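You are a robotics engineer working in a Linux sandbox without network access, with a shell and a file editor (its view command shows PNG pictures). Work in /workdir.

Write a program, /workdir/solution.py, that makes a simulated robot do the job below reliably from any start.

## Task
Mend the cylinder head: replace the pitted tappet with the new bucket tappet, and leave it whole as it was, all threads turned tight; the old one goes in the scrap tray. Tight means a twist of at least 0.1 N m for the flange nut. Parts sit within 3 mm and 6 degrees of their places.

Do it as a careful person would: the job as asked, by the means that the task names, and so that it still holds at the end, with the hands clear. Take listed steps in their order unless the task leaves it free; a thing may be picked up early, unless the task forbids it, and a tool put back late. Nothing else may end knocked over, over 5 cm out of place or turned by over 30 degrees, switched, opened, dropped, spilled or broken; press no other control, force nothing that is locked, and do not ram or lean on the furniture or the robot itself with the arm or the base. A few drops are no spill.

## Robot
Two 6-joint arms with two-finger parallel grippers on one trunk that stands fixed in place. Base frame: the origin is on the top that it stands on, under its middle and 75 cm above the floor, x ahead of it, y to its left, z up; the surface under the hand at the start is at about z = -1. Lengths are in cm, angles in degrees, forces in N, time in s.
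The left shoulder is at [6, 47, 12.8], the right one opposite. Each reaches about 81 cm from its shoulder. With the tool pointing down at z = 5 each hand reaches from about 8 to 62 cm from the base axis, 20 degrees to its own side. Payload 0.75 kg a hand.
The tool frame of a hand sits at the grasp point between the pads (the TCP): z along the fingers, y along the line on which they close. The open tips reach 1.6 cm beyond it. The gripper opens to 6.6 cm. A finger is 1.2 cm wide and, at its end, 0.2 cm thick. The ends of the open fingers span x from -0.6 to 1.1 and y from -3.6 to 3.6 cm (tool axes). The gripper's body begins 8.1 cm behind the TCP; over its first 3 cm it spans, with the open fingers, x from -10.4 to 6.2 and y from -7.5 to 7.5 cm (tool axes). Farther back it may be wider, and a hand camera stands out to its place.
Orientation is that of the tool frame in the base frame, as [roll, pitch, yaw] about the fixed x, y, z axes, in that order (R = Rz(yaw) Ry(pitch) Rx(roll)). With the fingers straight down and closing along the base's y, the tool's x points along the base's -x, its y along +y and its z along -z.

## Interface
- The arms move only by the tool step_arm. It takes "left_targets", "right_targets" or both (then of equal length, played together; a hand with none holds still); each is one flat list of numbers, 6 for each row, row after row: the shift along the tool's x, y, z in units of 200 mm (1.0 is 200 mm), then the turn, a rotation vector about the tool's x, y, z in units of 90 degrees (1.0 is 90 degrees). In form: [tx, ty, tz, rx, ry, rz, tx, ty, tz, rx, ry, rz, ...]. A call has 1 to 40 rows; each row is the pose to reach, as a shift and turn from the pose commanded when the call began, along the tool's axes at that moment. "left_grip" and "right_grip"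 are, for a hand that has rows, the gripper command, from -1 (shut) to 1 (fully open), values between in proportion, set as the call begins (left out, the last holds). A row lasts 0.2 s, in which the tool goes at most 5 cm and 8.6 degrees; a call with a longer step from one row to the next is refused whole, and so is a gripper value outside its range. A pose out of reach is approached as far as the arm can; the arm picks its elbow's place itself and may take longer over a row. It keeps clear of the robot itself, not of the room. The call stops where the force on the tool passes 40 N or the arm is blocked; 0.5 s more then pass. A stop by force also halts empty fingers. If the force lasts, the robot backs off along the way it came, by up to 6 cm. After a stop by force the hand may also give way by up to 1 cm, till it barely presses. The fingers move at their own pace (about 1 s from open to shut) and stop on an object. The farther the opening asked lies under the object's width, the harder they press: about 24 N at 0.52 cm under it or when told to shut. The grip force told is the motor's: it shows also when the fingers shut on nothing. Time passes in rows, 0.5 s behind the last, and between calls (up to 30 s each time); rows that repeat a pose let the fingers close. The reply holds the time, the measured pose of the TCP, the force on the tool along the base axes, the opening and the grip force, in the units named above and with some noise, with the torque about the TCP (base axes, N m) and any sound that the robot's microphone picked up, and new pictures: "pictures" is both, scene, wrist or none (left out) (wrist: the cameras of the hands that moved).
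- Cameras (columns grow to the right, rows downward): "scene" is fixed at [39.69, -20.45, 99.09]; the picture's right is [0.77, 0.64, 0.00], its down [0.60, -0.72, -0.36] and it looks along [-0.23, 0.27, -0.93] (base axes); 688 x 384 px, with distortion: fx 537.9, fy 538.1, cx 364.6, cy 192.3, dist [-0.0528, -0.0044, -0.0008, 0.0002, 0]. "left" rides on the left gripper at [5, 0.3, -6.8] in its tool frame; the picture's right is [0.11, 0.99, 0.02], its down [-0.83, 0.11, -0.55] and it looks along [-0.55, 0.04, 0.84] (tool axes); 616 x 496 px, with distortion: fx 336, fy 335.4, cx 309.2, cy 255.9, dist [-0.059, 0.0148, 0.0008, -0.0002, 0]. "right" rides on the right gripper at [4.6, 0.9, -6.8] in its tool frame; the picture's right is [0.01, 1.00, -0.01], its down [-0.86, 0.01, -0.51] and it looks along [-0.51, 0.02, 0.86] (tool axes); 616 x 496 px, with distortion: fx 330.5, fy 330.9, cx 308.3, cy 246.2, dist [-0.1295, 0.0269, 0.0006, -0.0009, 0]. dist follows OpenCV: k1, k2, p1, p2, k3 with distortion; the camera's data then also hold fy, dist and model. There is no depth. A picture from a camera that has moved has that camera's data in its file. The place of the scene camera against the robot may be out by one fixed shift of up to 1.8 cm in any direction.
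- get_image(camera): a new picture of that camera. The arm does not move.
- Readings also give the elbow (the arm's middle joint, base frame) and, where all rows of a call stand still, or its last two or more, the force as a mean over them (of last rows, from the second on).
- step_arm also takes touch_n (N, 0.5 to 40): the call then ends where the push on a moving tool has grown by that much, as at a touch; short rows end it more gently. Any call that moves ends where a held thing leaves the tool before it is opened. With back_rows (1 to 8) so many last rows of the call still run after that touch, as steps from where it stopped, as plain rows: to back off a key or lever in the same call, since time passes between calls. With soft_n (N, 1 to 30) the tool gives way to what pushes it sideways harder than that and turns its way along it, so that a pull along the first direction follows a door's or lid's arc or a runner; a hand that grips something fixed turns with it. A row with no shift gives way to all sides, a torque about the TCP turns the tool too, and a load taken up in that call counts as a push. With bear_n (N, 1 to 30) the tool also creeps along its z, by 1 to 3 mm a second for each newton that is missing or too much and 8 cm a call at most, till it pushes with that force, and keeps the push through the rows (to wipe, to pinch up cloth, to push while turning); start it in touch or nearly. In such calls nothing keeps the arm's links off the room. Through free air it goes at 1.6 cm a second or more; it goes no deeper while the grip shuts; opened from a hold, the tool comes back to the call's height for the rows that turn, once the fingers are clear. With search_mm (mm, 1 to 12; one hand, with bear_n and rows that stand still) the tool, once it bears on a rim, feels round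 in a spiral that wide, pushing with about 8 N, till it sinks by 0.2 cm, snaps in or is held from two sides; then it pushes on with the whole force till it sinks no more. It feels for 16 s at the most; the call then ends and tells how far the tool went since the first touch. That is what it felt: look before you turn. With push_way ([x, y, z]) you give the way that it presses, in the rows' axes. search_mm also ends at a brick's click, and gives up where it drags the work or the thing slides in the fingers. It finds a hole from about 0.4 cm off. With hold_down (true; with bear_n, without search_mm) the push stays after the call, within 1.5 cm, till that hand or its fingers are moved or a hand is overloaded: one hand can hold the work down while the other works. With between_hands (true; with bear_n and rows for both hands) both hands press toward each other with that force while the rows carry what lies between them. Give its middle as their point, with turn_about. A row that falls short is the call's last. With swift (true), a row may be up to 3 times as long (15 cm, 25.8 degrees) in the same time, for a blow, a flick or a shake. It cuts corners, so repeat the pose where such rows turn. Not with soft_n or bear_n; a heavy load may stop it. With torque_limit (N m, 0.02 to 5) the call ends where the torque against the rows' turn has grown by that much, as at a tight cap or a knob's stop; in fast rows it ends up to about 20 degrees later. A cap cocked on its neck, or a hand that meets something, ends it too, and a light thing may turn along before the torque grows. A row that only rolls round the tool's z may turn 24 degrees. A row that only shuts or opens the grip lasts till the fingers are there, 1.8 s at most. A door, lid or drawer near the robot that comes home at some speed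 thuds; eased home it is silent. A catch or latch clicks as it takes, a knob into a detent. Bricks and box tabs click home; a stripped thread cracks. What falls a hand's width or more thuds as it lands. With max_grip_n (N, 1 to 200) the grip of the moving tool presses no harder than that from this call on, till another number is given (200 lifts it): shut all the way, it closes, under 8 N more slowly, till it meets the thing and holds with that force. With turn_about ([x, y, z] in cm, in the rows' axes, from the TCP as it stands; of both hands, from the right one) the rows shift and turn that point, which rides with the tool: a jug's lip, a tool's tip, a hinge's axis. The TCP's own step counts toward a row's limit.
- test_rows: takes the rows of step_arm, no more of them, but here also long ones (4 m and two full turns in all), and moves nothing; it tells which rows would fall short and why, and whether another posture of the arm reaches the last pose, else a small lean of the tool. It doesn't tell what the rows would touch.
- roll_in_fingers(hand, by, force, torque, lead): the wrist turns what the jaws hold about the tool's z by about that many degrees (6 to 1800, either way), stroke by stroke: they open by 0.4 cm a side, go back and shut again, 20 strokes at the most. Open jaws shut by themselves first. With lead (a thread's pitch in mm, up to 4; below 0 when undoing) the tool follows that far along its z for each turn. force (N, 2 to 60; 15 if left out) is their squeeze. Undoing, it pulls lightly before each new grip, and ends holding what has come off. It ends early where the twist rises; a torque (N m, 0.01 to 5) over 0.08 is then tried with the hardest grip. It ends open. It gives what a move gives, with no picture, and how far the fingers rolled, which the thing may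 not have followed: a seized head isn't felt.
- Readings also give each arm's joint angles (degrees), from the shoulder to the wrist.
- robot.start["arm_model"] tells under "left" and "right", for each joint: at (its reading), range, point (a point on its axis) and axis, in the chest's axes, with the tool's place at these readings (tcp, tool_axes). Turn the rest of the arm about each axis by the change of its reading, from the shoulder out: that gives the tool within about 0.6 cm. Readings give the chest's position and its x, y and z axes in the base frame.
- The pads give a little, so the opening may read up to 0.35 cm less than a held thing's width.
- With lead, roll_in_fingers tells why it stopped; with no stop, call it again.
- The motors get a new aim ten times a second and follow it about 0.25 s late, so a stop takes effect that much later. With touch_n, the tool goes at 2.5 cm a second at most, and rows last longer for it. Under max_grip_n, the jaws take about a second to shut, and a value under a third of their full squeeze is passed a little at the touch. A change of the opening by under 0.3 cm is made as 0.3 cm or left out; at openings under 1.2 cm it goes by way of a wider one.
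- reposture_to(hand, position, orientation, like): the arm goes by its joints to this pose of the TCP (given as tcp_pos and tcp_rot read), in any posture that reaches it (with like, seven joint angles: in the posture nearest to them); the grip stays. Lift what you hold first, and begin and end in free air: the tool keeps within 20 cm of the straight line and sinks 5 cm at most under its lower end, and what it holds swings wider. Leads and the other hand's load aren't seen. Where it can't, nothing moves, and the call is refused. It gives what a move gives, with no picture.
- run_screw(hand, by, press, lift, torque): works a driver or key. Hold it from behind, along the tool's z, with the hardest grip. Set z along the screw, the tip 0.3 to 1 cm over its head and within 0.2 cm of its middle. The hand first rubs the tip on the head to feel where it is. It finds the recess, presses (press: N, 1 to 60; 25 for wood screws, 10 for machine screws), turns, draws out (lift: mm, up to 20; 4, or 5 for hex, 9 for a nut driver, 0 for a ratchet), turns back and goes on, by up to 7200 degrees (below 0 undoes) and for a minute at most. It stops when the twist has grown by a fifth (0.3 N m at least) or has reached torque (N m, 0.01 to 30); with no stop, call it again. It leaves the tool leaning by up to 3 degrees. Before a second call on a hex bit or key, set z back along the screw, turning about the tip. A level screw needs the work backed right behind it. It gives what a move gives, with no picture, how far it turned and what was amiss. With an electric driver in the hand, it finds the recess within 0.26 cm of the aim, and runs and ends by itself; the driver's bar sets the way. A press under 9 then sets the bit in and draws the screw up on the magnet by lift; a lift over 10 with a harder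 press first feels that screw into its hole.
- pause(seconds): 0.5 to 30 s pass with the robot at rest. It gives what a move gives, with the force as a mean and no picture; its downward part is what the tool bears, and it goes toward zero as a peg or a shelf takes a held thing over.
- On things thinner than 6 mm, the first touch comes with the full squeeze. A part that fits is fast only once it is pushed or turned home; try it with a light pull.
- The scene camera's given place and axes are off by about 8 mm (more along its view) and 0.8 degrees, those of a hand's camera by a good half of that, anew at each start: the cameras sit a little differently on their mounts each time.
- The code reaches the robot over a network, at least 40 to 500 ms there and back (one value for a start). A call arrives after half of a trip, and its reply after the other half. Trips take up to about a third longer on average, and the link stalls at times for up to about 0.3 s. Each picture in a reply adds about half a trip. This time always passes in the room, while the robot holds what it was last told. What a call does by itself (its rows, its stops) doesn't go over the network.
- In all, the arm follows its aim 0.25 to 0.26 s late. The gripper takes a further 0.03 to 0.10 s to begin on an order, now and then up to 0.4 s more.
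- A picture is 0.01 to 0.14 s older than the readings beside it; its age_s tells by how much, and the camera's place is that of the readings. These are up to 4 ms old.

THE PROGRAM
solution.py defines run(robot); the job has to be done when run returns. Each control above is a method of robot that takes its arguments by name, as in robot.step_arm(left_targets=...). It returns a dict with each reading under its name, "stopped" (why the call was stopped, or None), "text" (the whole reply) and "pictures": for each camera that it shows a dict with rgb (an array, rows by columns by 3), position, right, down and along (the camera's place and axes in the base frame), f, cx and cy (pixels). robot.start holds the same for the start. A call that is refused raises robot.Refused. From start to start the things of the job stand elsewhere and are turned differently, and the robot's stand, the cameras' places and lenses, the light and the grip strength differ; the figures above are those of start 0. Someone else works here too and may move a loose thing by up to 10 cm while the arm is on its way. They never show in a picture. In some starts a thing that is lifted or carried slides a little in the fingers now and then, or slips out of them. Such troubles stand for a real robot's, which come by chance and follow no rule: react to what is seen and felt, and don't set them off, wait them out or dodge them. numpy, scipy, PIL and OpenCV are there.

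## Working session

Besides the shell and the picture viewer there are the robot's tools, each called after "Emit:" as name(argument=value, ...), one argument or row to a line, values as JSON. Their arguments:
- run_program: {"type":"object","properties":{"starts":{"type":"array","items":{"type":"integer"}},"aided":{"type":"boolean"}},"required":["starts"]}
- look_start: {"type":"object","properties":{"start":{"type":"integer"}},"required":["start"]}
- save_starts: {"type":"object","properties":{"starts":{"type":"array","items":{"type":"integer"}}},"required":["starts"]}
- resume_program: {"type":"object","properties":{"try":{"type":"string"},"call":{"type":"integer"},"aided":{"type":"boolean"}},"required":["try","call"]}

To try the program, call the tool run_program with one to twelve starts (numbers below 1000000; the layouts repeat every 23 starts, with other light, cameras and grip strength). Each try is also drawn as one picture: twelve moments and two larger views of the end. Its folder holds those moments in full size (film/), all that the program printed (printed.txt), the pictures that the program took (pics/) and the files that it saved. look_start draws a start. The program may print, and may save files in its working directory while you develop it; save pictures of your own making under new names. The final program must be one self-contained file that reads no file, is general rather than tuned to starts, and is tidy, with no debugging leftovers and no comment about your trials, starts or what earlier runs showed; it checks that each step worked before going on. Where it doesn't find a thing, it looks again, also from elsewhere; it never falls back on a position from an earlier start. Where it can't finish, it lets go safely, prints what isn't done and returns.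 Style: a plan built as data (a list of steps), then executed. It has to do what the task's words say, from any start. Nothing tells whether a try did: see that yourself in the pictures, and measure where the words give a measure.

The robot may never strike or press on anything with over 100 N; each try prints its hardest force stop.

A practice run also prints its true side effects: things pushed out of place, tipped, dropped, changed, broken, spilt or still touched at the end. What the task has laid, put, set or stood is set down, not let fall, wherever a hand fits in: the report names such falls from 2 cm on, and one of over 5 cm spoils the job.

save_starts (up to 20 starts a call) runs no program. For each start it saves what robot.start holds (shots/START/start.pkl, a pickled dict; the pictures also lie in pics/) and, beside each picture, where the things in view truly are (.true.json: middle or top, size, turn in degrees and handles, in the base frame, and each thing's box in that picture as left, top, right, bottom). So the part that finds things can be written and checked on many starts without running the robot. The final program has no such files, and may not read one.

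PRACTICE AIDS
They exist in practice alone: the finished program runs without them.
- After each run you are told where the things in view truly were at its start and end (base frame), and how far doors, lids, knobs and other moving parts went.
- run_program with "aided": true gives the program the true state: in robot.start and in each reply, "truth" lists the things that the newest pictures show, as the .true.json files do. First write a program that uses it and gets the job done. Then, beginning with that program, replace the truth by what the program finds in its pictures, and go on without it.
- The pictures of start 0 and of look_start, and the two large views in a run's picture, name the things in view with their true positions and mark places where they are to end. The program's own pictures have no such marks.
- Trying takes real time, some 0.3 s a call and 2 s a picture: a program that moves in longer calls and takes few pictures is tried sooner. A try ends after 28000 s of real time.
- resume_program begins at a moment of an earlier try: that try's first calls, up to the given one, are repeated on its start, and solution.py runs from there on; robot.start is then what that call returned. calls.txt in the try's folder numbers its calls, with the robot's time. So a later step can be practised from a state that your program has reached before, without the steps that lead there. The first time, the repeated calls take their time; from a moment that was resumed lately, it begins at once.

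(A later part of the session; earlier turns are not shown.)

```bash
cd /workdir; cat src/70_hands.py
```

```text
# ---------------------------------------------------------------------------------------------------- handling

AROUND = np.r_[np.zeros((1, 3)), 11 * circle(5), 24 * circle(8)]
ALL_OVER = grid([0, 20, 40], np.arange(-55, 56, 22), [0]).reshape(-1, 3)


def lookouts(origin):
    """The points to look at for something that was at a place: first around that, then all over the bench."""
    distances = norm((ALL_OVER - origin) * FLAT, axis=1)
    return np.r_[origin + AROUND, ALL_OVER[[index for index in np.argsort(distances) if distances[index] > 30]]]


def count_near(spot, others):
    return sum(norm((spot - other)[:2]) < 1.5 for other in others)


class Hands(Workplace):
    """Finding, taking, carrying and seating parts."""
    CLEAR_MATCH = 0.5

    def match(self, view, part, poses, reach):
        """The pose of a resting part, within reach of the given ones, that agrees best with a view, and how well."""
        steps = np.arange(-reach, reach + 0.01, 0.15)
        pose = best_match(view, part.shape, poses, grid(steps, steps, [0]).reshape(-1, 3))
        rocking = [5, 0.5] if part.kind is SHAFT else [0.01, 0.01]
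        swivel = 10 if len(part.swivelled(pose)) > 1 else 0.01
        pose, score = fit_shape(view, part.shape, pose, [1, 1, 0.05, *rocking, swivel], turn("z", yaw_of(pose)))
        mirrors_bench = part.kind is TAPPET and on_its_side(pose)
        return pose, score + 0.06 * mirrors_bench

    def sight(self, view, part, reach):
        """Tells whether a view shows a resting part about where it is thought to be, and notes its exact pose."""
        pose, score = self.match(view, part, part.swivelled(part.pose), reach)
        trace_part("  sight", self, view, part, pose, "score", score, "moved", pose[:3, 3] - part.position)
        seen = score > self.CLEAR_MATCH - 0.08 * fallen(pose)
        part.pose, part.state = (pose, LOOSE) if seen else (part.pose, LOST)
        return seen

    def match_seated(self, view, part):
        """The pose of a part in or straight over its place, and how well it agrees; the deeper, the less its play."""
        steps, play = np.arange(-1.2, 1.21, 0.15), 0.1 if part.round else 0.28
        shifts = grid(steps, steps, np.arange(0, part.kind.entry + 0.1, 0.15)).reshape(-1, 3)
        shifts = shifts[norm(shifts * FLAT, axis=1) < play * (1 + 3 * (shifts[:, 2] / part.kind.entry) ** 2)]
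        turns = range(0, 60, 10) if part.kind is NUT else [0]
        pose = best_match(view, part.shape, [part.home @ frame(axes=turn("z", yaw)) for yaw in turns], shifts,
                          0.03 * norm(shifts * (FLAT / play + UP), axis=1))
        return fit_shape(view, part.shape, pose, [0.05, 0.05, 0.3, 2, 1, 2], self.head.axes)

    @staticmethod
    def match_lodged(view, part):
        """The pose of a tappet or the camshaft that rests awry on its place, and how well it agrees."""
        if part.kind not in (TAPPET, SHAFT):
            return None, 0.0
        pose, score = fit_shape(view, part.shape, best_match(view, part.shape, *part.lodgings()), [0.05] * 3 + [10] * 3)
        return pose, score * (tilt_of(pose) > 14 or part.kind is SHAFT and norm((pose - part.home)[:3, 3]) > 0.6)

    def check_seated(self, view, part):
        """See whether a part is in its place, rests just over it, is lodged on it or is not there."""
        pose, score = self.match_seated(view, part)
        lodged, rival = self.match_lodged(view, part)
        trace_part("  seated", self, view, part, pose, "score", score, "lodged", rival)
        if rival > max(score, self.CLEAR_MATCH) + 0.04:
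            part.pose, part.state = lodged, LOOSE
        elif score < self.CLEAR_MATCH - 0.05 or pose[2, 3] < part.home[2, 3] - 0.3:
            part.state = LOST
        elif part.kind is NUT or norm((pose - part.home)[:3, 3]) < 0.3 and askew(pose, part.home) < 6:
            part.pose, part.state = part.home, FITTED
        else:
            part.pose, part.state = pose, UNSEATED

    def look_at_place(self, arm, part):
        """A slantwise view, in which a part differs from the bore or the pedestal under it."""
        return self.look_at(arm, part.home[:3, 3], 15, self.head.axes[:, 1])

    def without_others(self, view, part):
        """A view without the leaflet, the head's fixed features and the other parts."""
        if view:
            if self.bench.leaflet:
                view.cover(np.r_[self.bench.leaflet.corners(), self.bench.leaflet.page(30)])
            for x, y, length, width, rounding, top in HEAD_BLOCKS[1:]:
                corners = grid([-1, 1], [-1, 1], [top, -DECK_HEIGHT * (top < 0)]).reshape(-1, 3)
                corners = self.head.at(corners * [length + rounding, width + rounding, 1] + [x, y, 0])
                view.cover(corners[~self.head.hides(corners, view.pose[:3, 3])])
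            for other in self.parts.values():
                if other is not part and other.state != LOST:
                    view.cover(carry(other.pose, other.shape.points))
        return view

    def candidates(self, views, part, rests, middle, reach):
        """The spots of the bench and the deck on which the views suggest that a part lies, best first."""
        steps = [np.arange(-limit, limit, 0.3) for limit in np.broadcast_to(reach, 2)]
        found = search(views, part.shape, [pose for rest in rests for pose in part.lying(*rest)],
                       self.bench.floor(grid(steps[0] + middle[0], steps[1] + middle[1], [0])[:, :, 0]),
                       partial(self.bench.promise, part), 0.6 * (len(views) > 1))
        taken = [other.position for other in self.parts.values() if other.state == LOOSE]
        spots = []
        for _, pose in found:
            spot = self.bench.floor(carry(pose, part.waist))
            if count_near(spot, taken + spots) == 0 and count_near(spot, part.misses) < 2:
                spots.append(spot)
                trace("  candidate", part.name, _, spot, tilt_of(pose)) if len(spots) < 4 else None
        return spots

    def flange_seen(self, views, pose):
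        """How clearly views show the flange of a camshaft that has this pose."""
        flange, shifts = flange_shape(self.head.size), grid([-0.2, 0, 0.2], [-0.2, 0, 0.2], [0]).reshape(-1, 3)
        return sum(edge_scores(view, view.edge_maps(2), flange, pose, shifts).max() ** 2 for view in views if view)

    def right_way_round(self, pose, view):
        """The camshaft's lobes look alike either way round, so look at both its ends."""
        poses = [pose, pose @ frame(axes=turn("z", 180))]
        ends = [carry(each, self.head.size * FLANGE) for each in poses]
        views = [view] + [self.look_at(self.nearest_arm(end), end, 20) for end in ends]
        return max(poses, key=partial(self.flange_seen, views))

    def recognise(self, part, spot):
        """Look at a spot from above and from the side; tells whether the part lies there, and notes on which face."""
        arm, distance = self.nearest_arm(spot), 15 + 0.7 * part.kind.block[0]
        above = self.without_others(self.look_at(arm, spot + UP, distance) or self.look_at(arm, spot + UP, 26), part)
        if above is None:
            return False
        guesses = [self.match(above, part, frame(spot) @ poses, 1.5) for rest in part.kind.rests
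                   for poses in np.array_split(part.lying(*rest), 2) if len(poses)]
        pose, score = max(guesses, key=lambda guess: guess[1])
        trace_part("  recognise", self, above, part, pose, "scores", [(round(tilt_of(p)), round(s, 2)) for p, s in guesses])
        if score < self.CLEAR_MATCH - 0.08:
            return False
        across = unit(np.cross(pose[:3, 0 if part.kind is SHAFT else 1], UP))
        aside = self.without_others(self.look_at(arm, carry(pose, part.waist), distance, across), part) or above
        verdicts = []
        for first, score in guesses:
            pose, again = self.match(aside, part, part.swivelled(first), 0.6)
            evidence = sum(len(part.shape.seen(pose, view)[0]) * (value - 0.4)
                           for view, value in ((above, score), (aside, again)))
            verdicts.append((evidence * (1 + 0.08 * pose[:3, 2] @ part.pose[:3, 2]), (score + again) / 2, pose))
        evidence, score, pose = max(verdicts, key=lambda verdict: verdict[0])
        trace_part("  verdict", self, aside, part, pose, "scores", [(round(tilt_of(p)), round(e), round(s, 2)) for e, s, p in verdicts])
        if score > self.CLEAR_MATCH and evidence > 15:
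            part.pose, part.state = self.right_way_round(pose, above) if part.kind is SHAFT else pose, LOOSE
        return part.state == LOOSE

    def recognise_among(self, part, spots):
        for spot in spots:
            if self.recognise(part, spot):
                return

    def look_in_place(self, arm, part):
        """A tappet that lies in the mouth of its bore shows best from above."""
        view = self.look_at_place(arm, part)
        if view:
            self.check_seated(view, part)
        view = part.state == LOST and part.kind is TAPPET and self.look_at(arm, part.home[:3, 3], 15)
        if view:
            pose, score = self.match_lodged(view, part)
            if score > self.CLEAR_MATCH + 0.1 and on_its_side(pose):
                part.pose, part.state = pose, LOOSE

    def find(self, part):
        """Look for a lost part in its place if it fell near that, then around where it was; tells if it is found."""
        origin = part.position if part.last_known is None else part.last_known
        if part.state == LOST and part.home is not None and count_near(part.home[:3, 3], part.misses) < 2:
            if norm(origin[:2] - part.home[:2, 3]) < 12 and origin[2] > self.head.position[2]:
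                self.look_in_place(self.nearest_arm(origin), part)
        elsewhere = [part.position] * int(norm((part.position - origin)[:2]) > 6)
        for point in self.bench.floor(np.array([*elsewhere, *lookouts(origin)])):
            if part.state == LOST and (self.head.covers(point) or self.bench.openness(point[None])[0] > 0.25):
                view = self.without_others(self.look_at(self.nearest_arm(point), point + UP, 27), part)
                if view:
                    self.recognise_among(part, self.candidates([view], part, part.kind.rests, point, 18)[:2])
        return part.state != LOST

    def check_hold(self, arm):
        """See how the part lies in the fingers now."""
        part, view = arm.load, self.look(arm)
        view.covered = np.zeros_like(view.covered)
        last, axes = view.tool @ arm.in_hand, view.tool[:3, :3]
        pad = view.tool @ frame(PAD)
        slides = grid(np.arange(-0.9, 0.91, 0.15), [0], np.arange(-0.6, 1.21, 0.15)).reshape(-1, 3)
        fits = [fit_shape(view, part.shape, last, [0.1, 0.05, 0.05, 1, 1.5, 1], axes)]
        for tilts in np.array_split(np.arange(-30, 31, 2 if part.kind is SHAFT else 6), 3):
            slid = best_match(view, part.shape, [pad @ frame(axes=turn("y", tilt)) @ inv(pad) @ last for tilt in tilts],
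                              slides @ axes.T, 0.002 * np.abs(tilts)[:, None] + 0.08 * norm(slides, axis=1))
            fits.append(fit_shape(view, part.shape, slid, [0.2, 0.05, 0.1, 1, 3, 1], axes))
        maps = view.edge_maps(0)
        odds = [np.log1p(explained(view, maps, part.shape, pose)) - 0.008 * askew(pose, last) for pose, _ in fits]
        pose, score = fits[np.argmax(np.add(odds, [0.1, 0, 0, 0]))]
        trace_part("  hold", self, view, part, pose, "score", score, "slid", axes.T @ (pose - last)[:3, 3], np.degrees(axes.T @ rotation_vector(pose[:3, :3] @ last[:3, :3].T)))
        if score > self.CLEAR_MATCH - 0.08:
            arm.in_hand = inv(view.tool) @ pose
        part.pose = view.tool @ arm.in_hand

    def holder(self, part):
        return next((arm for arm in self.arms if arm.load is part), None)

    def close_on(self, arm, part, goal):
        """Lower the fingers and shut them; on the camshaft, right beside a lobe, which keeps its heavy end up."""
        arm.move(goal, 0.4)
        arm.settle(goal, 0.13, 0.18, 3)
        if arm.falls_short and norm(arm.position - goal[:3, 3]) > 0.5 + 0.5 * fallen(part.pose):
            self.stops.append(goal)
            arm.move(raised(arm.pose, 3.5), 1.0)
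            raise Trouble(f"the {arm.side} hand does not get down to the {part.name}")
        if part.kind is SHAFT:
            arm.stay(grip=SHAFT.width * part.size + 0.3)
            arm.settle(shifted(goal, 0.18 * part.pose[:3, 0]), 0.08, 0.2, 3)
        arm.stay(grip=0, look=True)
        self.look(arm)
        widths = sorted([part.kind.width * part.size, part.span(inv(part.pose) @ goal)])
        slack = 0.3 + 0.25 * fallen(part.pose)
        if not widths[0] - slack < arm.opening + 0.1 < widths[1] + slack:
            trace("  opening", arm.opening)
            self.let_go(arm, part)
            part.note_miss()
            raise Trouble(f"the fingers did not close on the {part.name}")
        self.note_load(arm, part)

    def note_load(self, arm, part):
        """The pads have drawn the part to the middle and square to them."""
        in_hand = inv(arm.pose) @ part.pose
        facing = np.abs(in_hand[1, :3]) > 0.7
        faces = [0, 1, 1] if part.kind is SHAFT else facing if part.kind is CAP or facing[2] else FLAT
        normal = in_hand[:3, :3] @ unit(in_hand[1, :3] * faces)
        axes = rotation(np.cross(normal, [0, 1, 0])) @ in_hand[:3, :3]
        arm.in_hand = frame(carry(in_hand, part.waist) * [1, 0, 1], axes) @ frame(-part.waist)
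        if part.kind is NUT and not fallen(part.pose):
            arm.in_hand = arm.in_hand @ frame(axes=turn("z", wrap(yaw_of(inv(arm.in_hand)), 60)))
        arm.load, arm.held_width = part, min(arm.opening, part.kind.width * part.size)
        part.state, part.dropped = HELD, False
        self.check_hold(arm)

    def let_go(self, arm, part):
        """Ease the push, open the fingers and rise."""
        arm.load = None
        arm.move(arm.pose)
        arm.stay(grip=max(part.kind.opening, arm.opening + 0.6))
        arm.move(raised(arm.pose, 3.5), 1.0, look=True)
        return self.look(arm)

    def fitting_costs(self, arm, part):
        """The holds with which a part can be taken from its place or put there, their leans and their costs."""
        holds, leans = part.holds(part.kind.lean)
        return holds, leans, 0.01 * np.abs(leans) + self.costs(arm, part.home @ holds, part.kind.opening, spare=part)

    def best_hold(self, part, preferred):
        """The arm and the hold with which a part is best taken from its place."""
        choices = {arm: self.fitting_costs(arm, part) for arm in self.arms}
        arm = min(self.arms, key=lambda arm: choices[arm][2].min() + 0.3 * (arm is not preferred))
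        holds, _, costs = choices[arm]
        return arm, holds[costs.argmin()]

    def take_out(self, part, preferred):
        """Grip a part in its place on the head and lift it clear."""
        arm, hold = self.best_hold(part, preferred)
        goal = part.pose @ hold
        trace(" take_out", part.name, arm.side, "yaw", yaw_of(goal), "lean", between(goal[:3, 2], -UP))
        above = shifted(goal, (part.kind.depth + part.kind.block[3] + 0.7) * UP)
        self.travel(arm, shifted(above, max(0, self.head.at(0, 0, 8.2)[2] - above[2, 3]) * UP), part.kind.opening, True)
        self.look(arm)
        if arm.position[2] > above[2, 3] + 1.5:
            arm.settle(frame([*goal[:2, 3], arm.position[2]], goal[:3, :3]), 0.2, 1.0)
            arm.move(above, 1.0, look=True)
            self.look(arm)
        arm.settle(above, 0.12, 0.3)
        self.close_on(arm, part, goal)
        arm.move(shifted(arm.pose, (part.kind.entry + 1.2) * UP), 0.3, look=True)
        self.check_hold(arm)

    def pick(self, arm, part, hold):
        """Pick a part off the bench; False if it turns out to lie otherwise than was thought."""
        low = part.kind.depth + part.kind.block[3] / 2 + 0.8 + fallen(part.pose)
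        for height, reach in ((4.0, 1.5), (low, 0.45)):
            before = part.pose
            self.travel(arm, raised(part.pose @ hold, height), part.opening(hold), True)
            if not self.sight(self.look(arm), part, reach):
                raise Trouble(f"the {part.name} is no longer where it was")
            cost_before, cost = self.costs(arm, np.array([before, part.pose]) @ hold, part.opening(hold), spare=part)
            if cost > cost_before + 0.3 or askew(part.pose, before) > 15 and not part.round:
                return False
        goal = part.pose @ hold
        arm.settle(raised(goal, low), 0.1, 0.3)
        self.close_on(arm, part, goal)
        arm.move(shifted(arm.pose, 2 * UP), 0.7)
        return True

    def fetch(self, part, holds, extras, limit):
        """Pick up a loose part in the easiest way, given each arm's extra costs; None if no way is easy enough."""
        opening = min(map(part.opening, holds))
        for _ in range(3):
            cost, index, arm = min(((*self.cheapest(arm, part.pose @ holds, opening, extra, spare=part), arm)
                                    for arm, extra in extras.items()), key=lambda choice: choice[0])
            trace(" fetch", part.name, arm.side, "cost", cost, "yaw", yaw_of(part.pose @ holds[index]), "lean", between(holds[index][:3, 2], -UP))
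            if cost > limit:
                return None
            if self.pick(arm, part, holds[index]):
                return arm
        raise Trouble(f"the {part.name} does not stay as it was seen")

    def take_anyhow(self, part, preferred):
        """Get a part into a hand; over one that has fallen, the hand leans toward its top if there is room for that."""
        holds = part.waist_holds() if fallen(part.pose) else part.holds(part.steepest)[0]
        slants = tilt_of(holds).max() - tilt_of(holds)
        skew = np.maximum(0, [part.span(hold) - part.kind.width * part.size - 0.4 for hold in holds])
        extra = 0.008 * slants + 0.8 * fallen(part.pose) * (slants > 3) + skew
        detours = {arm: 0.3 * (arm is not preferred) for arm in self.arms}
        arm = self.holder(part) or self.fetch(part, holds, {arm: extra + detours[arm] for arm in self.arms}, 2.8)
        if arm is None and part.kind is CAP:
            arm = self.fetch(part, part.cross_holds(), detours, 2.8)
        if arm is None:
            part.note_miss()
            raise Trouble(f"the {part.name} lies out of reach")
        return arm

    def room_for(self, part, poses):
        """How much bare bench is left round a part in each pose, and how far it is from the edge or something large."""
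        centres, radius = part.footprint()
        points = self.bench.floor(carry_each(poses, centres))
        room, edge = self.bench.room(points)
        for other in [*self.parts.values(), *self.reserved]:
            if other.state == LOOSE and other.name != part.name:
                room = np.minimum(room, other.distance(points))
        return room.min(axis=1) - radius, edge.min(axis=1)

    @staticmethod
    def landing(arm):
        """The axes in which the held part is let go of, to tip onto the most upright face that a lean allows."""
        axes, lean = down(arm.yaw) @ arm.in_hand[:3, :3], arm.load.steepest
        slant, tilts = tilt_of(axes), [tilt for tilt, _ in arm.load.kind.rests]
        rest = next((tilt for tilt in tilts if slant < tilt + 2.1 * lean), tilts[-1])
        return rotation(unit(np.cross(axes[:, 2], UP)) * np.radians(min(slant - rest, lean + 2))) @ axes

    def free_place(self, arm, taker):
        """A pose for the held part on bare bench, where the given arm can take it again."""
        part, landing = arm.load, self.landing(arm)
        spots = self.bench.cells[::2, ::2][self.bench.bare[::2, ::2]]
        turns = np.arange(-180, 180, 15 if part.kind is SHAFT else 30)
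        places = np.array([frame(spot) for spot in spots])[:, None] @ [frame(axes=turn("z", angle)) for angle in turns]
        places = places.reshape(-1, 4, 4)
        poses = places @ part.laid(np.zeros(3), landing)
        room, edge = self.room_for(part, poses)
        detour = sum(norm(places[:, :2, 3] - near[:2], axis=1) for near in (self.head.position, arm.position))
        extra = (0.06 * np.maximum(0, 3.5 - room) ** 2 + 0.025 * np.maximum(0, 10 - edge) + 9 * (room < 0.8)
                 + 0.0025 * detour + 0.0003 * np.resize(np.abs(turns), len(poses)))
        if taker is arm:
            extra += 0.015 * np.maximum(0, 14 - np.abs(places[:, 1, 3]))
        else:
            extra += taker.chain.strain(np.array([pad_at(spot + UP, bearing(spot - taker.base), -part.kind.lean / 2)
                                                  for spot in spots])).repeat(len(turns))
        tools = [poses @ inv(arm.in_hand)]
        if fallen(landing):
            toward_top = rotation(unit(np.cross(UP, landing[:, 2])) * np.radians(part.steepest))
            tools.append(places @ frame(2 * UP, toward_top @ down(yaw_of(landing @ arm.in_hand[:3, :3].T))))
        cost, index = self.easiest_goal(arm, np.stack(tools, axis=1), part.kind.opening, extra)
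        trace(" free_place", part.name, poses[index][:3, 3], yaw_of(poses[index]), "tilt", tilt_of(landing), "room", room[index], "cost", cost)
        if cost > 9:
            raise Trouble(f"there is no room for the {part.name} on the bench")
        return poses[index]

    def press(self, arm, goal, pace=0.25, look=False):
        """Push down a little beyond a pose; tells how far above it the tool stays."""
        arm.move(shifted(goal, -0.45 * UP), pace, pressing=True, look=look)
        trace("  press", arm.position - goal[:3, 3], arm.reading("contact_force"), arm.reply["stopped"])
        return arm.position[2] - goal[2, 3]

    def set_down(self, arm, pose):
        """Lower the held part until it stands, and let go; tells whether it is then seen there."""
        part = arm.load
        goal = pose @ inv(arm.in_hand)
        self.travel(arm, shifted(goal, UP))
        unloaded = arm.push
        for lower in np.arange(0, 1.3, 0.3):
            if self.press(arm, shifted(goal, -lower * UP)) > -0.22 or arm.push > max(unloaded, 5) + 8:
                break
        part.state = LOST
        view = self.let_go(arm, part)
        if tilt_of(pose) > 8:
            return self.recognise(part, self.bench.floor(carry(part.pose, part.waist)))
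        part.pose = frame(part.position, turn("z", yaw_of(part.pose)))
        return self.sight(view, part, 0.9)

    def park(self, arm, taker):
        """Stand the held part on a free place, after a look that the place is still free."""
        part = arm.load
        for _ in range(5):
            pose, in_hand = self.free_place(arm, taker), arm.in_hand
            self.travel(arm, shifted(pose @ inv(in_hand), 6 * UP), look=True)
            self.check_hold(arm)
            self.bench.revise(self.look_past(arm))
            if self.room_for(part, pose[None])[0][0] > 0.5 and askew(in_hand, arm.in_hand) < 6:
                break
        if not self.set_down(arm, pose):
            raise Trouble(f"the {part.name} does not stand where it was put")

    def set_right(self, part):
        """Bring a part that has fallen onto the bench and upright, by a quarter turn with each grip."""
        for _ in range(6):
            arm = self.holder(part)
            if not (arm and fallen(down() @ arm.in_hand[:3, :3])
                    or part.state == LOOSE and (fallen(part.pose) or self.head.covers(part.position))):
                return
            arm = self.take_anyhow(part, self.nearest_arm(part.position))
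            self.park(arm, arm)
        raise Trouble(f"the {part.name} does not come to stand upright")

    def fitting_pose(self, arm):
        """The pose in which the held part is best put in its place, and its cost; a round part goes in at any turn."""
        part = arm.load
        turns = range(0, 360, 15) if part.round else [0]
        poses = np.array([part.home @ frame(axes=turn("z", angle)) for angle in turns])
        cost, index = self.cheapest(arm, poses @ inv(arm.in_hand), part.kind.opening)
        return poses[index], cost

    def holds_well(self, arm):
        kind = arm.load.kind
        return (between(arm.in_hand[2, :3], -UP) < kind.lean + 9
                and abs(arm.in_hand[0, 3] - kind.aside) < 0.4 + kind.aside and self.fitting_pose(arm)[1] < 1.7)

    def take_for_fitting(self, part, arms):
        """Get a part into a hand as it must be held to go in its place, by way of a better place if need be."""
        taker, extras = self.nearest_arm(part.home[:3, 3]), {}
        if self.holder(part) in arms and self.holds_well(self.holder(part)):
            return self.holder(part)
        for arm in arms:
            holds, leans, costs = self.fitting_costs(arm, part)
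            extras[arm] = np.array([costs[leans == lean].min() for lean in leans]) if part.round else costs
        for limit in (0.8, 1.3, 1.7):
            arm = not self.holder(part) and self.fetch(part, holds, extras, limit)
            if arm:
                return arm
            self.park(self.take_anyhow(part, taker), taker)
        raise Trouble(f"the {part.name} cannot be gripped for fitting")

    def hover(self, arm, pose, within, aside=np.zeros(3)):
        """Bring the held part to just above its pose on the head; aside keeps it off a neighbour on its way down."""
        part = arm.load
        low = shifted(pose, (part.kind.entry * part.size + 0.5) * UP)
        high = shifted(pose, (self.head.at(0, 0, STUD_TOP + 1.5)[2] + part.height - pose[2, 3]) * UP + aside)
        if norm((part.pose - pose)[:2, 3]) > 0.7 or askew(part.pose, pose) > 6:
            self.travel(arm, high @ inv(arm.in_hand), look=True)
            self.check_hold(arm)
            if not self.holds_well(arm):
                raise Trouble(f"the {part.name} has turned in the fingers")
            arm.settle(high @ inv(arm.in_hand), 0.2, 0.6)
        arm.move(shifted(low, aside / 2) @ inv(arm.in_hand), 0.8, look=True)
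        self.check_hold(arm)
        arm.settle(low @ inv(arm.in_hand), within, 0.25, 8)
        trace("  hover", part.name, (part.pose - low)[:3, 3], askew(part.pose, low))

    def seat(self, arm, aside):
        """Lower the held part into its place, feeling for the way in where it does not go by itself."""
        part, pose = arm.load, self.fitting_pose(arm)[0]
        entry = part.kind.entry * part.size
        for attempt in range(5):
            self.hover(arm, pose, 0.06, aside * (attempt == 0))
            goal = pose @ inv(arm.in_hand)
            if self.press(arm, shifted(goal, (entry - 0.6) * UP), 0.2) > 0.05:
                arm.stay(2, bear_n=6, search_mm=3)
                trace("  searched", arm.position - goal[:3, 3], arm.reply["stopped"])
                if arm.position[2] - goal[2, 3] > entry - 0.55:
                    continue
            for height in np.arange(0, entry - 0.6, 0.8)[::-1]:
                if height < arm.position[2] - goal[2, 3] and self.press(arm, shifted(goal, height * UP)) > 0.25:
                    break
            self.check_hold(arm)
            if part.position[2] - pose[2, 3] < min(0.8, entry - 0.65):
                part.state = LOST
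                view = self.let_go(arm, part)
                self.check_seated(part.kind is TAPPET and self.look_at_place(arm, part) or view, part)
                return
        arm.move(shifted(arm.pose, (entry + 1) * UP), 0.5)
        self.park(arm, arm)
```

```bash
cd /workdir; cat src/80_steps.py
```

```text
# ---------------------------------------------------------------------------------------------------- the nuts

PITCH, FREE_RISE = 0.125, 0.73
TIGHT = 0.13


class NutTurner:
    """A hand that turns one nut on its stud, stroke by stroke; way is 1 to undo it and -1 to do it up."""
    LONG, SHORT, SLIGHT = 120, 60, 28

    def __init__(self, hands, nut, way):
        self.hands, self.nut, self.way = hands, nut, way
        self.arm = hands.nearest_arm(nut.home[:3, 3])
        self.rise = self.top = FREE_RISE * nut.size
        self.yaw = self.stroke_start(hands.head.yaw + 90)

    def stroke_start(self, flats):
        """The tool's yaw on the nut's flats from which a stroke stays clear of the wrist's limit and of the mast."""
        middle = -10 * self.arm.sign - self.way * self.LONG / 2
        return middle + wrap(flats - middle, 60)

    def on_nut(self, above=0.0):
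        rise = np.clip(self.rise, 0, self.top)
        return frame(self.nut.home[:3, 3] + (rise + above + TIP - NUT.depth) * UP, down(self.yaw))

    def gauge(self):
        """See how high the nut sits on its stud and how it is turned."""
        nut, view = self.nut, self.hands.look(self.arm)
        shifts = grid([0], [-0.14, -0.07, 0, 0.07, 0.14], np.arange(-0.1, 1.1, 0.1)).reshape(-1, 3)
        pose = best_match(view, nut.shape, [nut.home @ frame(axes=turn("z", yaw)) for yaw in range(0, 60, 6)],
                          shifts @ turn("z", self.arm.yaw).T)
        pose, score = fit_shape(view, nut.shape, pose, [0.02, 0.1, 0.5, 0.5, 0.5, 10], turn("z", self.arm.yaw))
        trace_part("  gauge", self.hands, view, nut, pose, "score", score)
        if score < Hands.CLEAR_MATCH - 0.05:
            nut.note_miss()
            raise Trouble(f"the {nut.name} is not seen on its stud")
        nut.pose = frame([*nut.home[:2, 3], pose[2, 3]], turn("z", yaw_of(pose)))
        return pose[2, 3] - nut.home[2, 3]

    def engage(self):
        """Bring the open fingers down beside the nut's flats."""
        self.hands.travel(self.arm, self.on_nut(2.0), NUT.opening, True)
        self.rise = float(np.clip(self.gauge(), 0, self.top))
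        self.yaw = self.stroke_start(yaw_of(self.nut.pose))
        self.arm.settle(self.on_nut(1.4), 0.12, 0.3)
        self.arm.move(self.on_nut(), 0.4)

    def check_grip(self):
        if self.arm.opening < 0.7 * NUT.width:
            self.hands.let_go(self.arm, self.nut)
            raise Trouble(f"the fingers came off the {self.nut.name}")

    def stroke(self, angle):
        """Go back to the flats, grip and turn; tells whether the twist ended it.

        A short stroke is slow and firm, with the nut in the middle of the pads, which lies beside the tool's axis.
        """
        arm, degrees, firm = self.arm, self.way * angle, angle < self.LONG
        if abs(self.yaw - arm.yaw) > 3 or arm.opening < 2:
            arm.spin(self.yaw - arm.yaw, grip=NUT.opening)
        goal = shifted(self.on_nut(), -0.25 * firm * down(self.yaw + degrees / 3)[:, 0])
        arm.settle(goal, 0.13 if firm else 0.22, 0.18, 4)
        self.rise += PITCH * degrees / 360
        options = {"torque_limit": TIGHT} if self.way < 0 else {}
        reply = arm.spin(degrees, (self.on_nut() - goal)[2, 3], 6 if firm else 23.9, grip=0, **options)
        trace("  stroke", firm, arm.position - goal[:3, 3], "rise", self.rise, "turned", arm.yaw - self.yaw, "open", arm.opening, "T", arm.reading("torque")[2], (reply["stopped"] or "")[25:60])
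        self.check_grip()
        if reply["stopped"]:
            self.yaw = self.stroke_start(arm.yaw)
        return "torque grew" in (reply["stopped"] or "")

    def comes_off(self):
        """Pull lightly, a little at a time; tells whether the nut follows till it is clear of its stud."""
        arm, held = self.arm, self.arm.pose
        for aim in np.arange(0.45, 2.0, 0.45):
            arm.move(shifted(held, aim * UP), 0.3, pressing=True)
            risen = arm.position[2] - held[2, 3]
            trace("  lift test", aim, risen, self.rise, arm.push)
            self.check_grip()
            if risen > 1.0:
                return True
            if aim - risen > np.interp(-arm.push, [11, 12, 17], [0.9, 0.25, 0]):
                break
        arm.move(held)
        return False

    def slacken(self):
        self.engage()
        before = yaw_of(self.nut.pose)
        self.stroke(self.SLIGHT)
        self.hands.let_go(self.arm, self.nut)
        self.gauge()
        if abs(wrap(yaw_of(self.nut.pose) - before, 60)) < 10:
            raise Trouble(f"the {self.nut.name} does not turn")

    def undo(self):
        arm, nut = self.arm, self.nut
        self.engage()
        for count in range(30):
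            self.stroke(self.LONG if count else self.SHORT)
            held = arm.pose
            if self.rise > self.top - 0.06 and self.comes_off():
                nut.pose = arm.pose @ inv(held) @ frame(nut.home[:3, 3] + self.top * UP, turn("z", yaw_of(held)))
                self.hands.note_load(arm, nut)
                return
        self.hands.let_go(arm, nut)
        raise Trouble(f"the {nut.name} does not come off")

    def start(self):
        """Set the held nut on its stud and turn it, till a pull shows that the thread has taken it."""
        arm, nut = self.arm, self.nut
        for attempt in range(7):
            pose = nut.home @ frame(axes=turn("z", self.yaw - yaw_of(nut.home @ inv(arm.in_hand))))
            self.hands.hover(arm, pose, 0.07)
            self.hands.press(arm, shifted(pose @ inv(arm.in_hand), (self.top + 0.25) * UP), 0.15)
            if norm((nut.pose - pose)[:2, 3]) > 0.11 + 0.03 * attempt:
                continue
            arm.spin(-self.LONG, -PITCH * self.LONG / 360, 12)
            if not self.comes_off():
                arm.load, nut.pose, nut.state = None, nut.home, FITTED
                self.rise -= PITCH * self.LONG / 360
                return
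        raise Trouble(f"the {nut.name} does not go onto its thread")

    def do_up(self):
        """Turn the nut until the twist rises; gives the number of strokes that this took."""
        for count in range(1, 45):
            if self.stroke(self.SHORT if self.rise < 0.15 else self.LONG) and self.rise < 0.4:
                return count
        self.hands.let_go(self.arm, self.nut)
        raise Trouble(f"the {self.nut.name} does not get tight")

    def wring(self):
        """Go on by a degree or two at a time, till the wrist holds a twist that is well above tight."""
        for _ in range(8):
            self.arm.spin(-1.5)
            trace("  wring", self.arm.yaw, self.arm.reading("torque")[2], self.arm.opening, self.arm.reading("contact_force"))
            self.check_grip()
            if self.arm.reading("torque")[2] > 2 * TIGHT:
                return

    def leave(self):
        self.hands.let_go(self.arm, self.nut)
        if self.gauge() > 0.22:
            raise Trouble(f"the {self.nut.name} is not down on its cap")


# ---------------------------------------------------------------------------------------------------- the repair

NUTS = ["first nut", "second nut", "third nut", "fourth nut"]
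CAPS = ["first bearing cap", "second bearing cap"]


class Repair(Hands):
    """The steps of the repair. Each can be tried again from wherever it broke off."""

    def add_part(self, name, kind, *place):
        self.parts[name] = Part(name, kind, self.head.size, frame(self.head.at(*place), self.head.axes))
        return self.parts[name]

    def survey(self):
        self.views, self.calibration = [], None
        for arm in self.arms:
            self.calibrate(arm)
        self.head = max((Head(self.head.position, self.head.yaw - half, self.head.size) for half in (0, 180)),
                        key=lambda head: self.flange_seen(self.views, frame(head.at(0, 0, AXIS_HEIGHT), head.axes)))
        self.bench = Bench(self.head, self.views)
        for name, place in zip(NUTS, product(BEARINGS, (-STUD_SPAN, STUD_SPAN))):
            self.add_part(name, NUT, *place, NUT_TOP)
        for name, bearing_x in zip(CAPS, BEARINGS):
            self.add_part(name, CAP, bearing_x, 0, CAP_TOP)
        self.add_part("camshaft", SHAFT, 0, 0, AXIS_HEIGHT)
        trace_survey(self)

    def find_spare(self, name):
        """Look closely where the survey suggests it and, as it may have been moved since, around the best spot."""
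        if name not in self.parts:
            new = self.add_part(name, TAPPET, 0, 0, TAPPET_TOP)
            new.home, new.state = None, LOST
            views = [self.without_others(view, new) for view in self.views]
            spots = self.candidates(views, new, TAPPET.rests[:1], [15, 0], [35, 48])[:3]
            new.last_known = spots[0] if spots else None
            self.recognise_among(new, spots)
        self.locate(name)

    def locate(self, name):
        part = self.parts[name]
        if not self.find(part):
            raise Trouble(f"the {name} was not found")
        self.set_right(part)
        return part

    def reserve_room(self, name):
        """The longest part has the first choice of a place on the bench, as if a hand held it already."""
        part = copy(self.parts[name])
        arm, hold = self.best_hold(part, self.nearest_arm(part.position))
        twin = copy(arm)
        twin.joints, twin.load, twin.in_hand = arm.joints_for(shifted(part.pose @ hold, 3 * UP)), part, inv(hold)
        part.pose, part.state = self.free_place(twin, twin), LOOSE
        self.reserved = [part]

    def slacken(self, name):
        """The nuts of a cap are eased by turns, since one that bears the whole load alone is hard to undo."""
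        if self.locate(name).state == FITTED:
            NutTurner(self, self.parts[name], 1).slacken()

    def take_off(self, name):
        """A nut or a cap that falls is left until the camshaft, which may hide it or bar the way to it, is off."""
        part = self.parts[name]
        if self.parts["camshaft"].state == FITTED:
            self.find(part)
        else:
            self.locate(name)
        arm = self.nearest_arm(part.home[:3, 3])
        if part.state == FITTED and part.kind is NUT:
            NutTurner(self, part, 1).undo()
        elif part.state in (FITTED, UNSEATED):
            self.take_out(part, arm)
        if part.state == HELD:
            self.park(self.holder(part), arm)

    def spot_pitted(self, name):
        """The pitted tappet is the one with a rusty top."""
        rust, looks = np.zeros(len(SEATS)), 0
        for along in (-4, 4, 0, -8, 8):
            view = self.look_at(self.nearest_arm(self.head.position), self.head.at(along, 0, TAPPET_TOP), 20)
            if view is None:
                continue
            pixels = view.project(self.head.at(np.array([1.15 * circle(16) + [seat, 0, TAPPET_TOP] for seat in SEATS])))
            warmth = view.sample(pixels, np.ascontiguousarray(self.bench.tints(view).real)) * view.shows(pixels)
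            rust, looks = np.maximum(rust, np.percentile(warmth, 60, axis=1)), looks + 1
            trace("  rust", rust)
            if looks > 1 and rust.max() > np.sort(rust)[-2] + 0.12:
                for index, seat in enumerate(SEATS):
                    self.add_part(name if index == rust.argmax() else f"tappet {index}", TAPPET, seat, 0, TAPPET_TOP)
                return
        raise Trouble("no tappet looks pitted")

    def look_for_tray(self, arms):
        """Find the tray where it last was, or around that place; False if these arms see it nowhere."""
        middle = self.head.at(0, 0, -DECK_HEIGHT) if self.bench.tray is None else self.bench.tray
        for point in lookouts(middle):
            view = self.look_at(min(arms, key=lambda arm: norm(arm.base - point)), point, 25)
            seen = view and self.bench.find_tray([view])
            trace("  tray", point, seen)
            if seen is not None:
                self.bench.tray = seen
                return True
        return False

    def tray_pose(self, arm):
        """The pose in which the held part is best stood in the tray; None if that is out of the arm's reach."""
        shifts, turns = np.r_[np.zeros((1, 3)), circle(6)], range(0, 360, 15)
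        poses = np.array([arm.load.laid(self.bench.tray + shift, turn("z", yaw) @ self.landing(arm))
                          for shift in shifts for yaw in turns])
        extra = 0.1 * norm(shifts, axis=1).repeat(len(turns))
        cost, index = self.cheapest(arm, poses @ inv(arm.in_hand), TAPPET.opening, extra)
        trace(" tray_pose", arm.side, self.bench.tray, cost)
        return poses[index] if cost < (2.0 if arm is self.nearest_arm(self.bench.tray) else 0.9) else None

    def draw_out(self, name):
        old = self.parts[name]
        if self.find(old) and old.state in (FITTED, UNSEATED):
            self.take_out(old, self.nearest_arm(old.position if self.bench.tray is None else self.bench.tray))

    def scrap(self, name):
        old = self.parts[name]
        if self.bench.tray is None and not self.look_for_tray([self.holder(old)] if old.state == HELD else self.arms):
            raise Trouble("the scrap tray was not found")
        for _ in range(7):
            if not self.find(old):
                raise Trouble(f"the {name} was not found")
            self.draw_out(name)
            if old.state == LOOSE and not old.dropped and self.bench.in_tray(carry(old.pose, old.waist), 5.5):
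                return
            before = self.bench.tray
            arm = self.take_anyhow(old, self.nearest_arm(before))
            if self.tray_pose(arm) is None or not self.look_for_tray([arm]):
                self.park(arm, self.nearest_arm(before))
            elif norm(self.bench.tray - before) < 2 and self.tray_pose(arm) is not None:
                self.check_hold(arm)
                self.set_down(arm, self.tray_pose(arm))
        raise Trouble(f"the {name} did not get into the tray")

    def put_back(self, name, aside=np.zeros(3)):
        part = self.locate(name)
        if part.state == UNSEATED:
            self.take_out(part, self.busy)
        if part.state != FITTED:
            self.seat(self.take_for_fitting(part, self.arms), aside)
        if part.state != FITTED:
            raise Trouble(f"the {name} does not sit in its place")

    def upside_down(self, tappet):
        """A tappet's ends differ only in their chamfers: 0.8 mm at the crown and 1 mm at the foot."""
        widths = []
        for across in circle(8)[:4]:
            view = self.look_at(self.nearest_arm(tappet.position), tappet.position, 13, across)
            if view and self.sight(view, tappet, 0.6):
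                widths.append(chamfer_width(view, tappet.pose, tappet.size))
                trace("  chamfer", 10 * widths[-1], between(unit(view.pose[:3, 3] - tappet.position), UP))
        widths = [width for width in widths if 0.06 < width < 0.125]
        return len(widths) > 1 and np.median(widths) > 0.094

    def fit_tappet(self, name, old_name):
        new = self.locate(name)
        if new.ever_dropped and new.state == LOOSE and self.upside_down(new):
            new.pose = new.pose @ frame(2 * new.waist, turn("y", 180))
            raise Trouble(f"the {name} stands upside down")
        home = new.home = self.parts[old_name].home
        gap = min((self.head.local(home[:3, 3])[0] - bearing_x for bearing_x in BEARINGS), key=abs)
        self.put_back(name, 0.3 * np.sign(gap) * self.head.axes[:, 0])

    def screw_on(self, name):
        """A nut that is found at the very top of its stud may not be in the thread, and is set on anew."""
        nut = self.locate(name)
        turner = NutTurner(self, nut, -1)
        if nut.state == FITTED:
            turner.engage()
            if turner.rise > turner.top - 0.15:
                NutTurner(self, nut, 1).undo()
        if nut.state != FITTED:
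            self.take_for_fitting(nut, [turner.arm])
            turner.start()
        turner.do_up()
        turner.leave()

    def tighten(self, name):
        """A tight nut resists a fresh grip on its flats from the first stroke on."""
        turner = NutTurner(self, self.locate(name), -1)
        turner.engage()
        turner.rise = 0.0
        strokes = turner.do_up()
        turner.wring()
        turner.leave()
        if strokes > 1:
            raise Trouble(f"the {name} still turns")

    def withdraw(self):
        if self.busy:
            self.travel(self.busy, self.home(self.busy), look=True)

    def break_off(self):
        """Set down what a hand still holds, on a free place or else right where it is, and take the hands clear."""
        for arm in self.arms:
            with suppress(*MISHAPS):
                if arm.load:
                    self.park(arm, arm)
            with suppress(*MISHAPS):
                if arm.load:
                    arm.move(frame(self.bench.floor(arm.position) + TIP * UP, arm.pose[:3, :3]), 1.0, touch_n=15)
                    self.let_go(arm, arm.load)
        with suppress(*MISHAPS):
            self.withdraw()


@dataclass(frozen=True)
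class Step:
    title: str
    action: object
    names: tuple = ()
    blocking: bool = True  # whether the later steps cannot be done without it

    def __str__(self):
        return self.title.format(*self.names)


def for_each(names, title, action, blocking=True):
    return [Step(title, action, (name,), blocking) for name in names]


PLAN = [
    Step("look over the bench", Repair.survey),
    Step("find the {}", Repair.find_spare, ("new tappet",)),
    Step("keep a place free for the {}", Repair.reserve_room, ("camshaft",), blocking=False),
    *for_each(2 * NUTS, "slacken the {} a little", Repair.slacken, blocking=False),
    *for_each(NUTS + CAPS + ["camshaft"], "take the {} off and lay it aside", Repair.take_off),
    *for_each(NUTS + CAPS, "see that the {} lies aside", Repair.take_off, blocking=False),
    Step("find the {}", Repair.spot_pitted, ("pitted tappet",)),
    Step("draw the {} out of its seat", Repair.draw_out, ("pitted tappet",)),
    Step("put the {} in the scrap tray", Repair.scrap, ("pitted tappet",), blocking=False),
    Step("fit the {} in place of the {}", Repair.fit_tappet, ("new tappet", "pitted tappet")),
    *for_each(["camshaft"] + CAPS, "put the {} back", Repair.put_back),
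    *for_each(NUTS, "screw the {} on", Repair.screw_on, blocking=False),
    *for_each(NUTS, "turn the {} tight", Repair.tighten, blocking=False),
    Step("take the hands clear", Repair.withdraw),
]


def perform(repair, step, tries=8):
    """Try a step until it works; gives what went wrong the last time if it never does."""
    mishap = None
    repair.start_afresh()
    for _ in range(tries):
        try:
            trace("STEP", step)
            step.action(repair, *step.names)
            return None
        except MISHAPS as error:
            trace("TROUBLE", error if isinstance(error, Trouble) else "CRASH " + traceback.format_exc())
            mishap = error
            print(f"While trying to {step}: {mishap}.")
    return mishap


def run(robot):
    repair = Repair(robot)
    trace_job(repair)
    undone = []
    for index, step in enumerate(PLAN):
        mishap = perform(repair, step)
        if mishap:
            repair.break_off()
            undone.append(f"{step} ({mishap})")
            if step.blocking:
                undone += map(str, PLAN[index + 1:-1])
                break
    print(f"Not done: {'; '.join(undone)}." if undone else "The head is mended.")
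```

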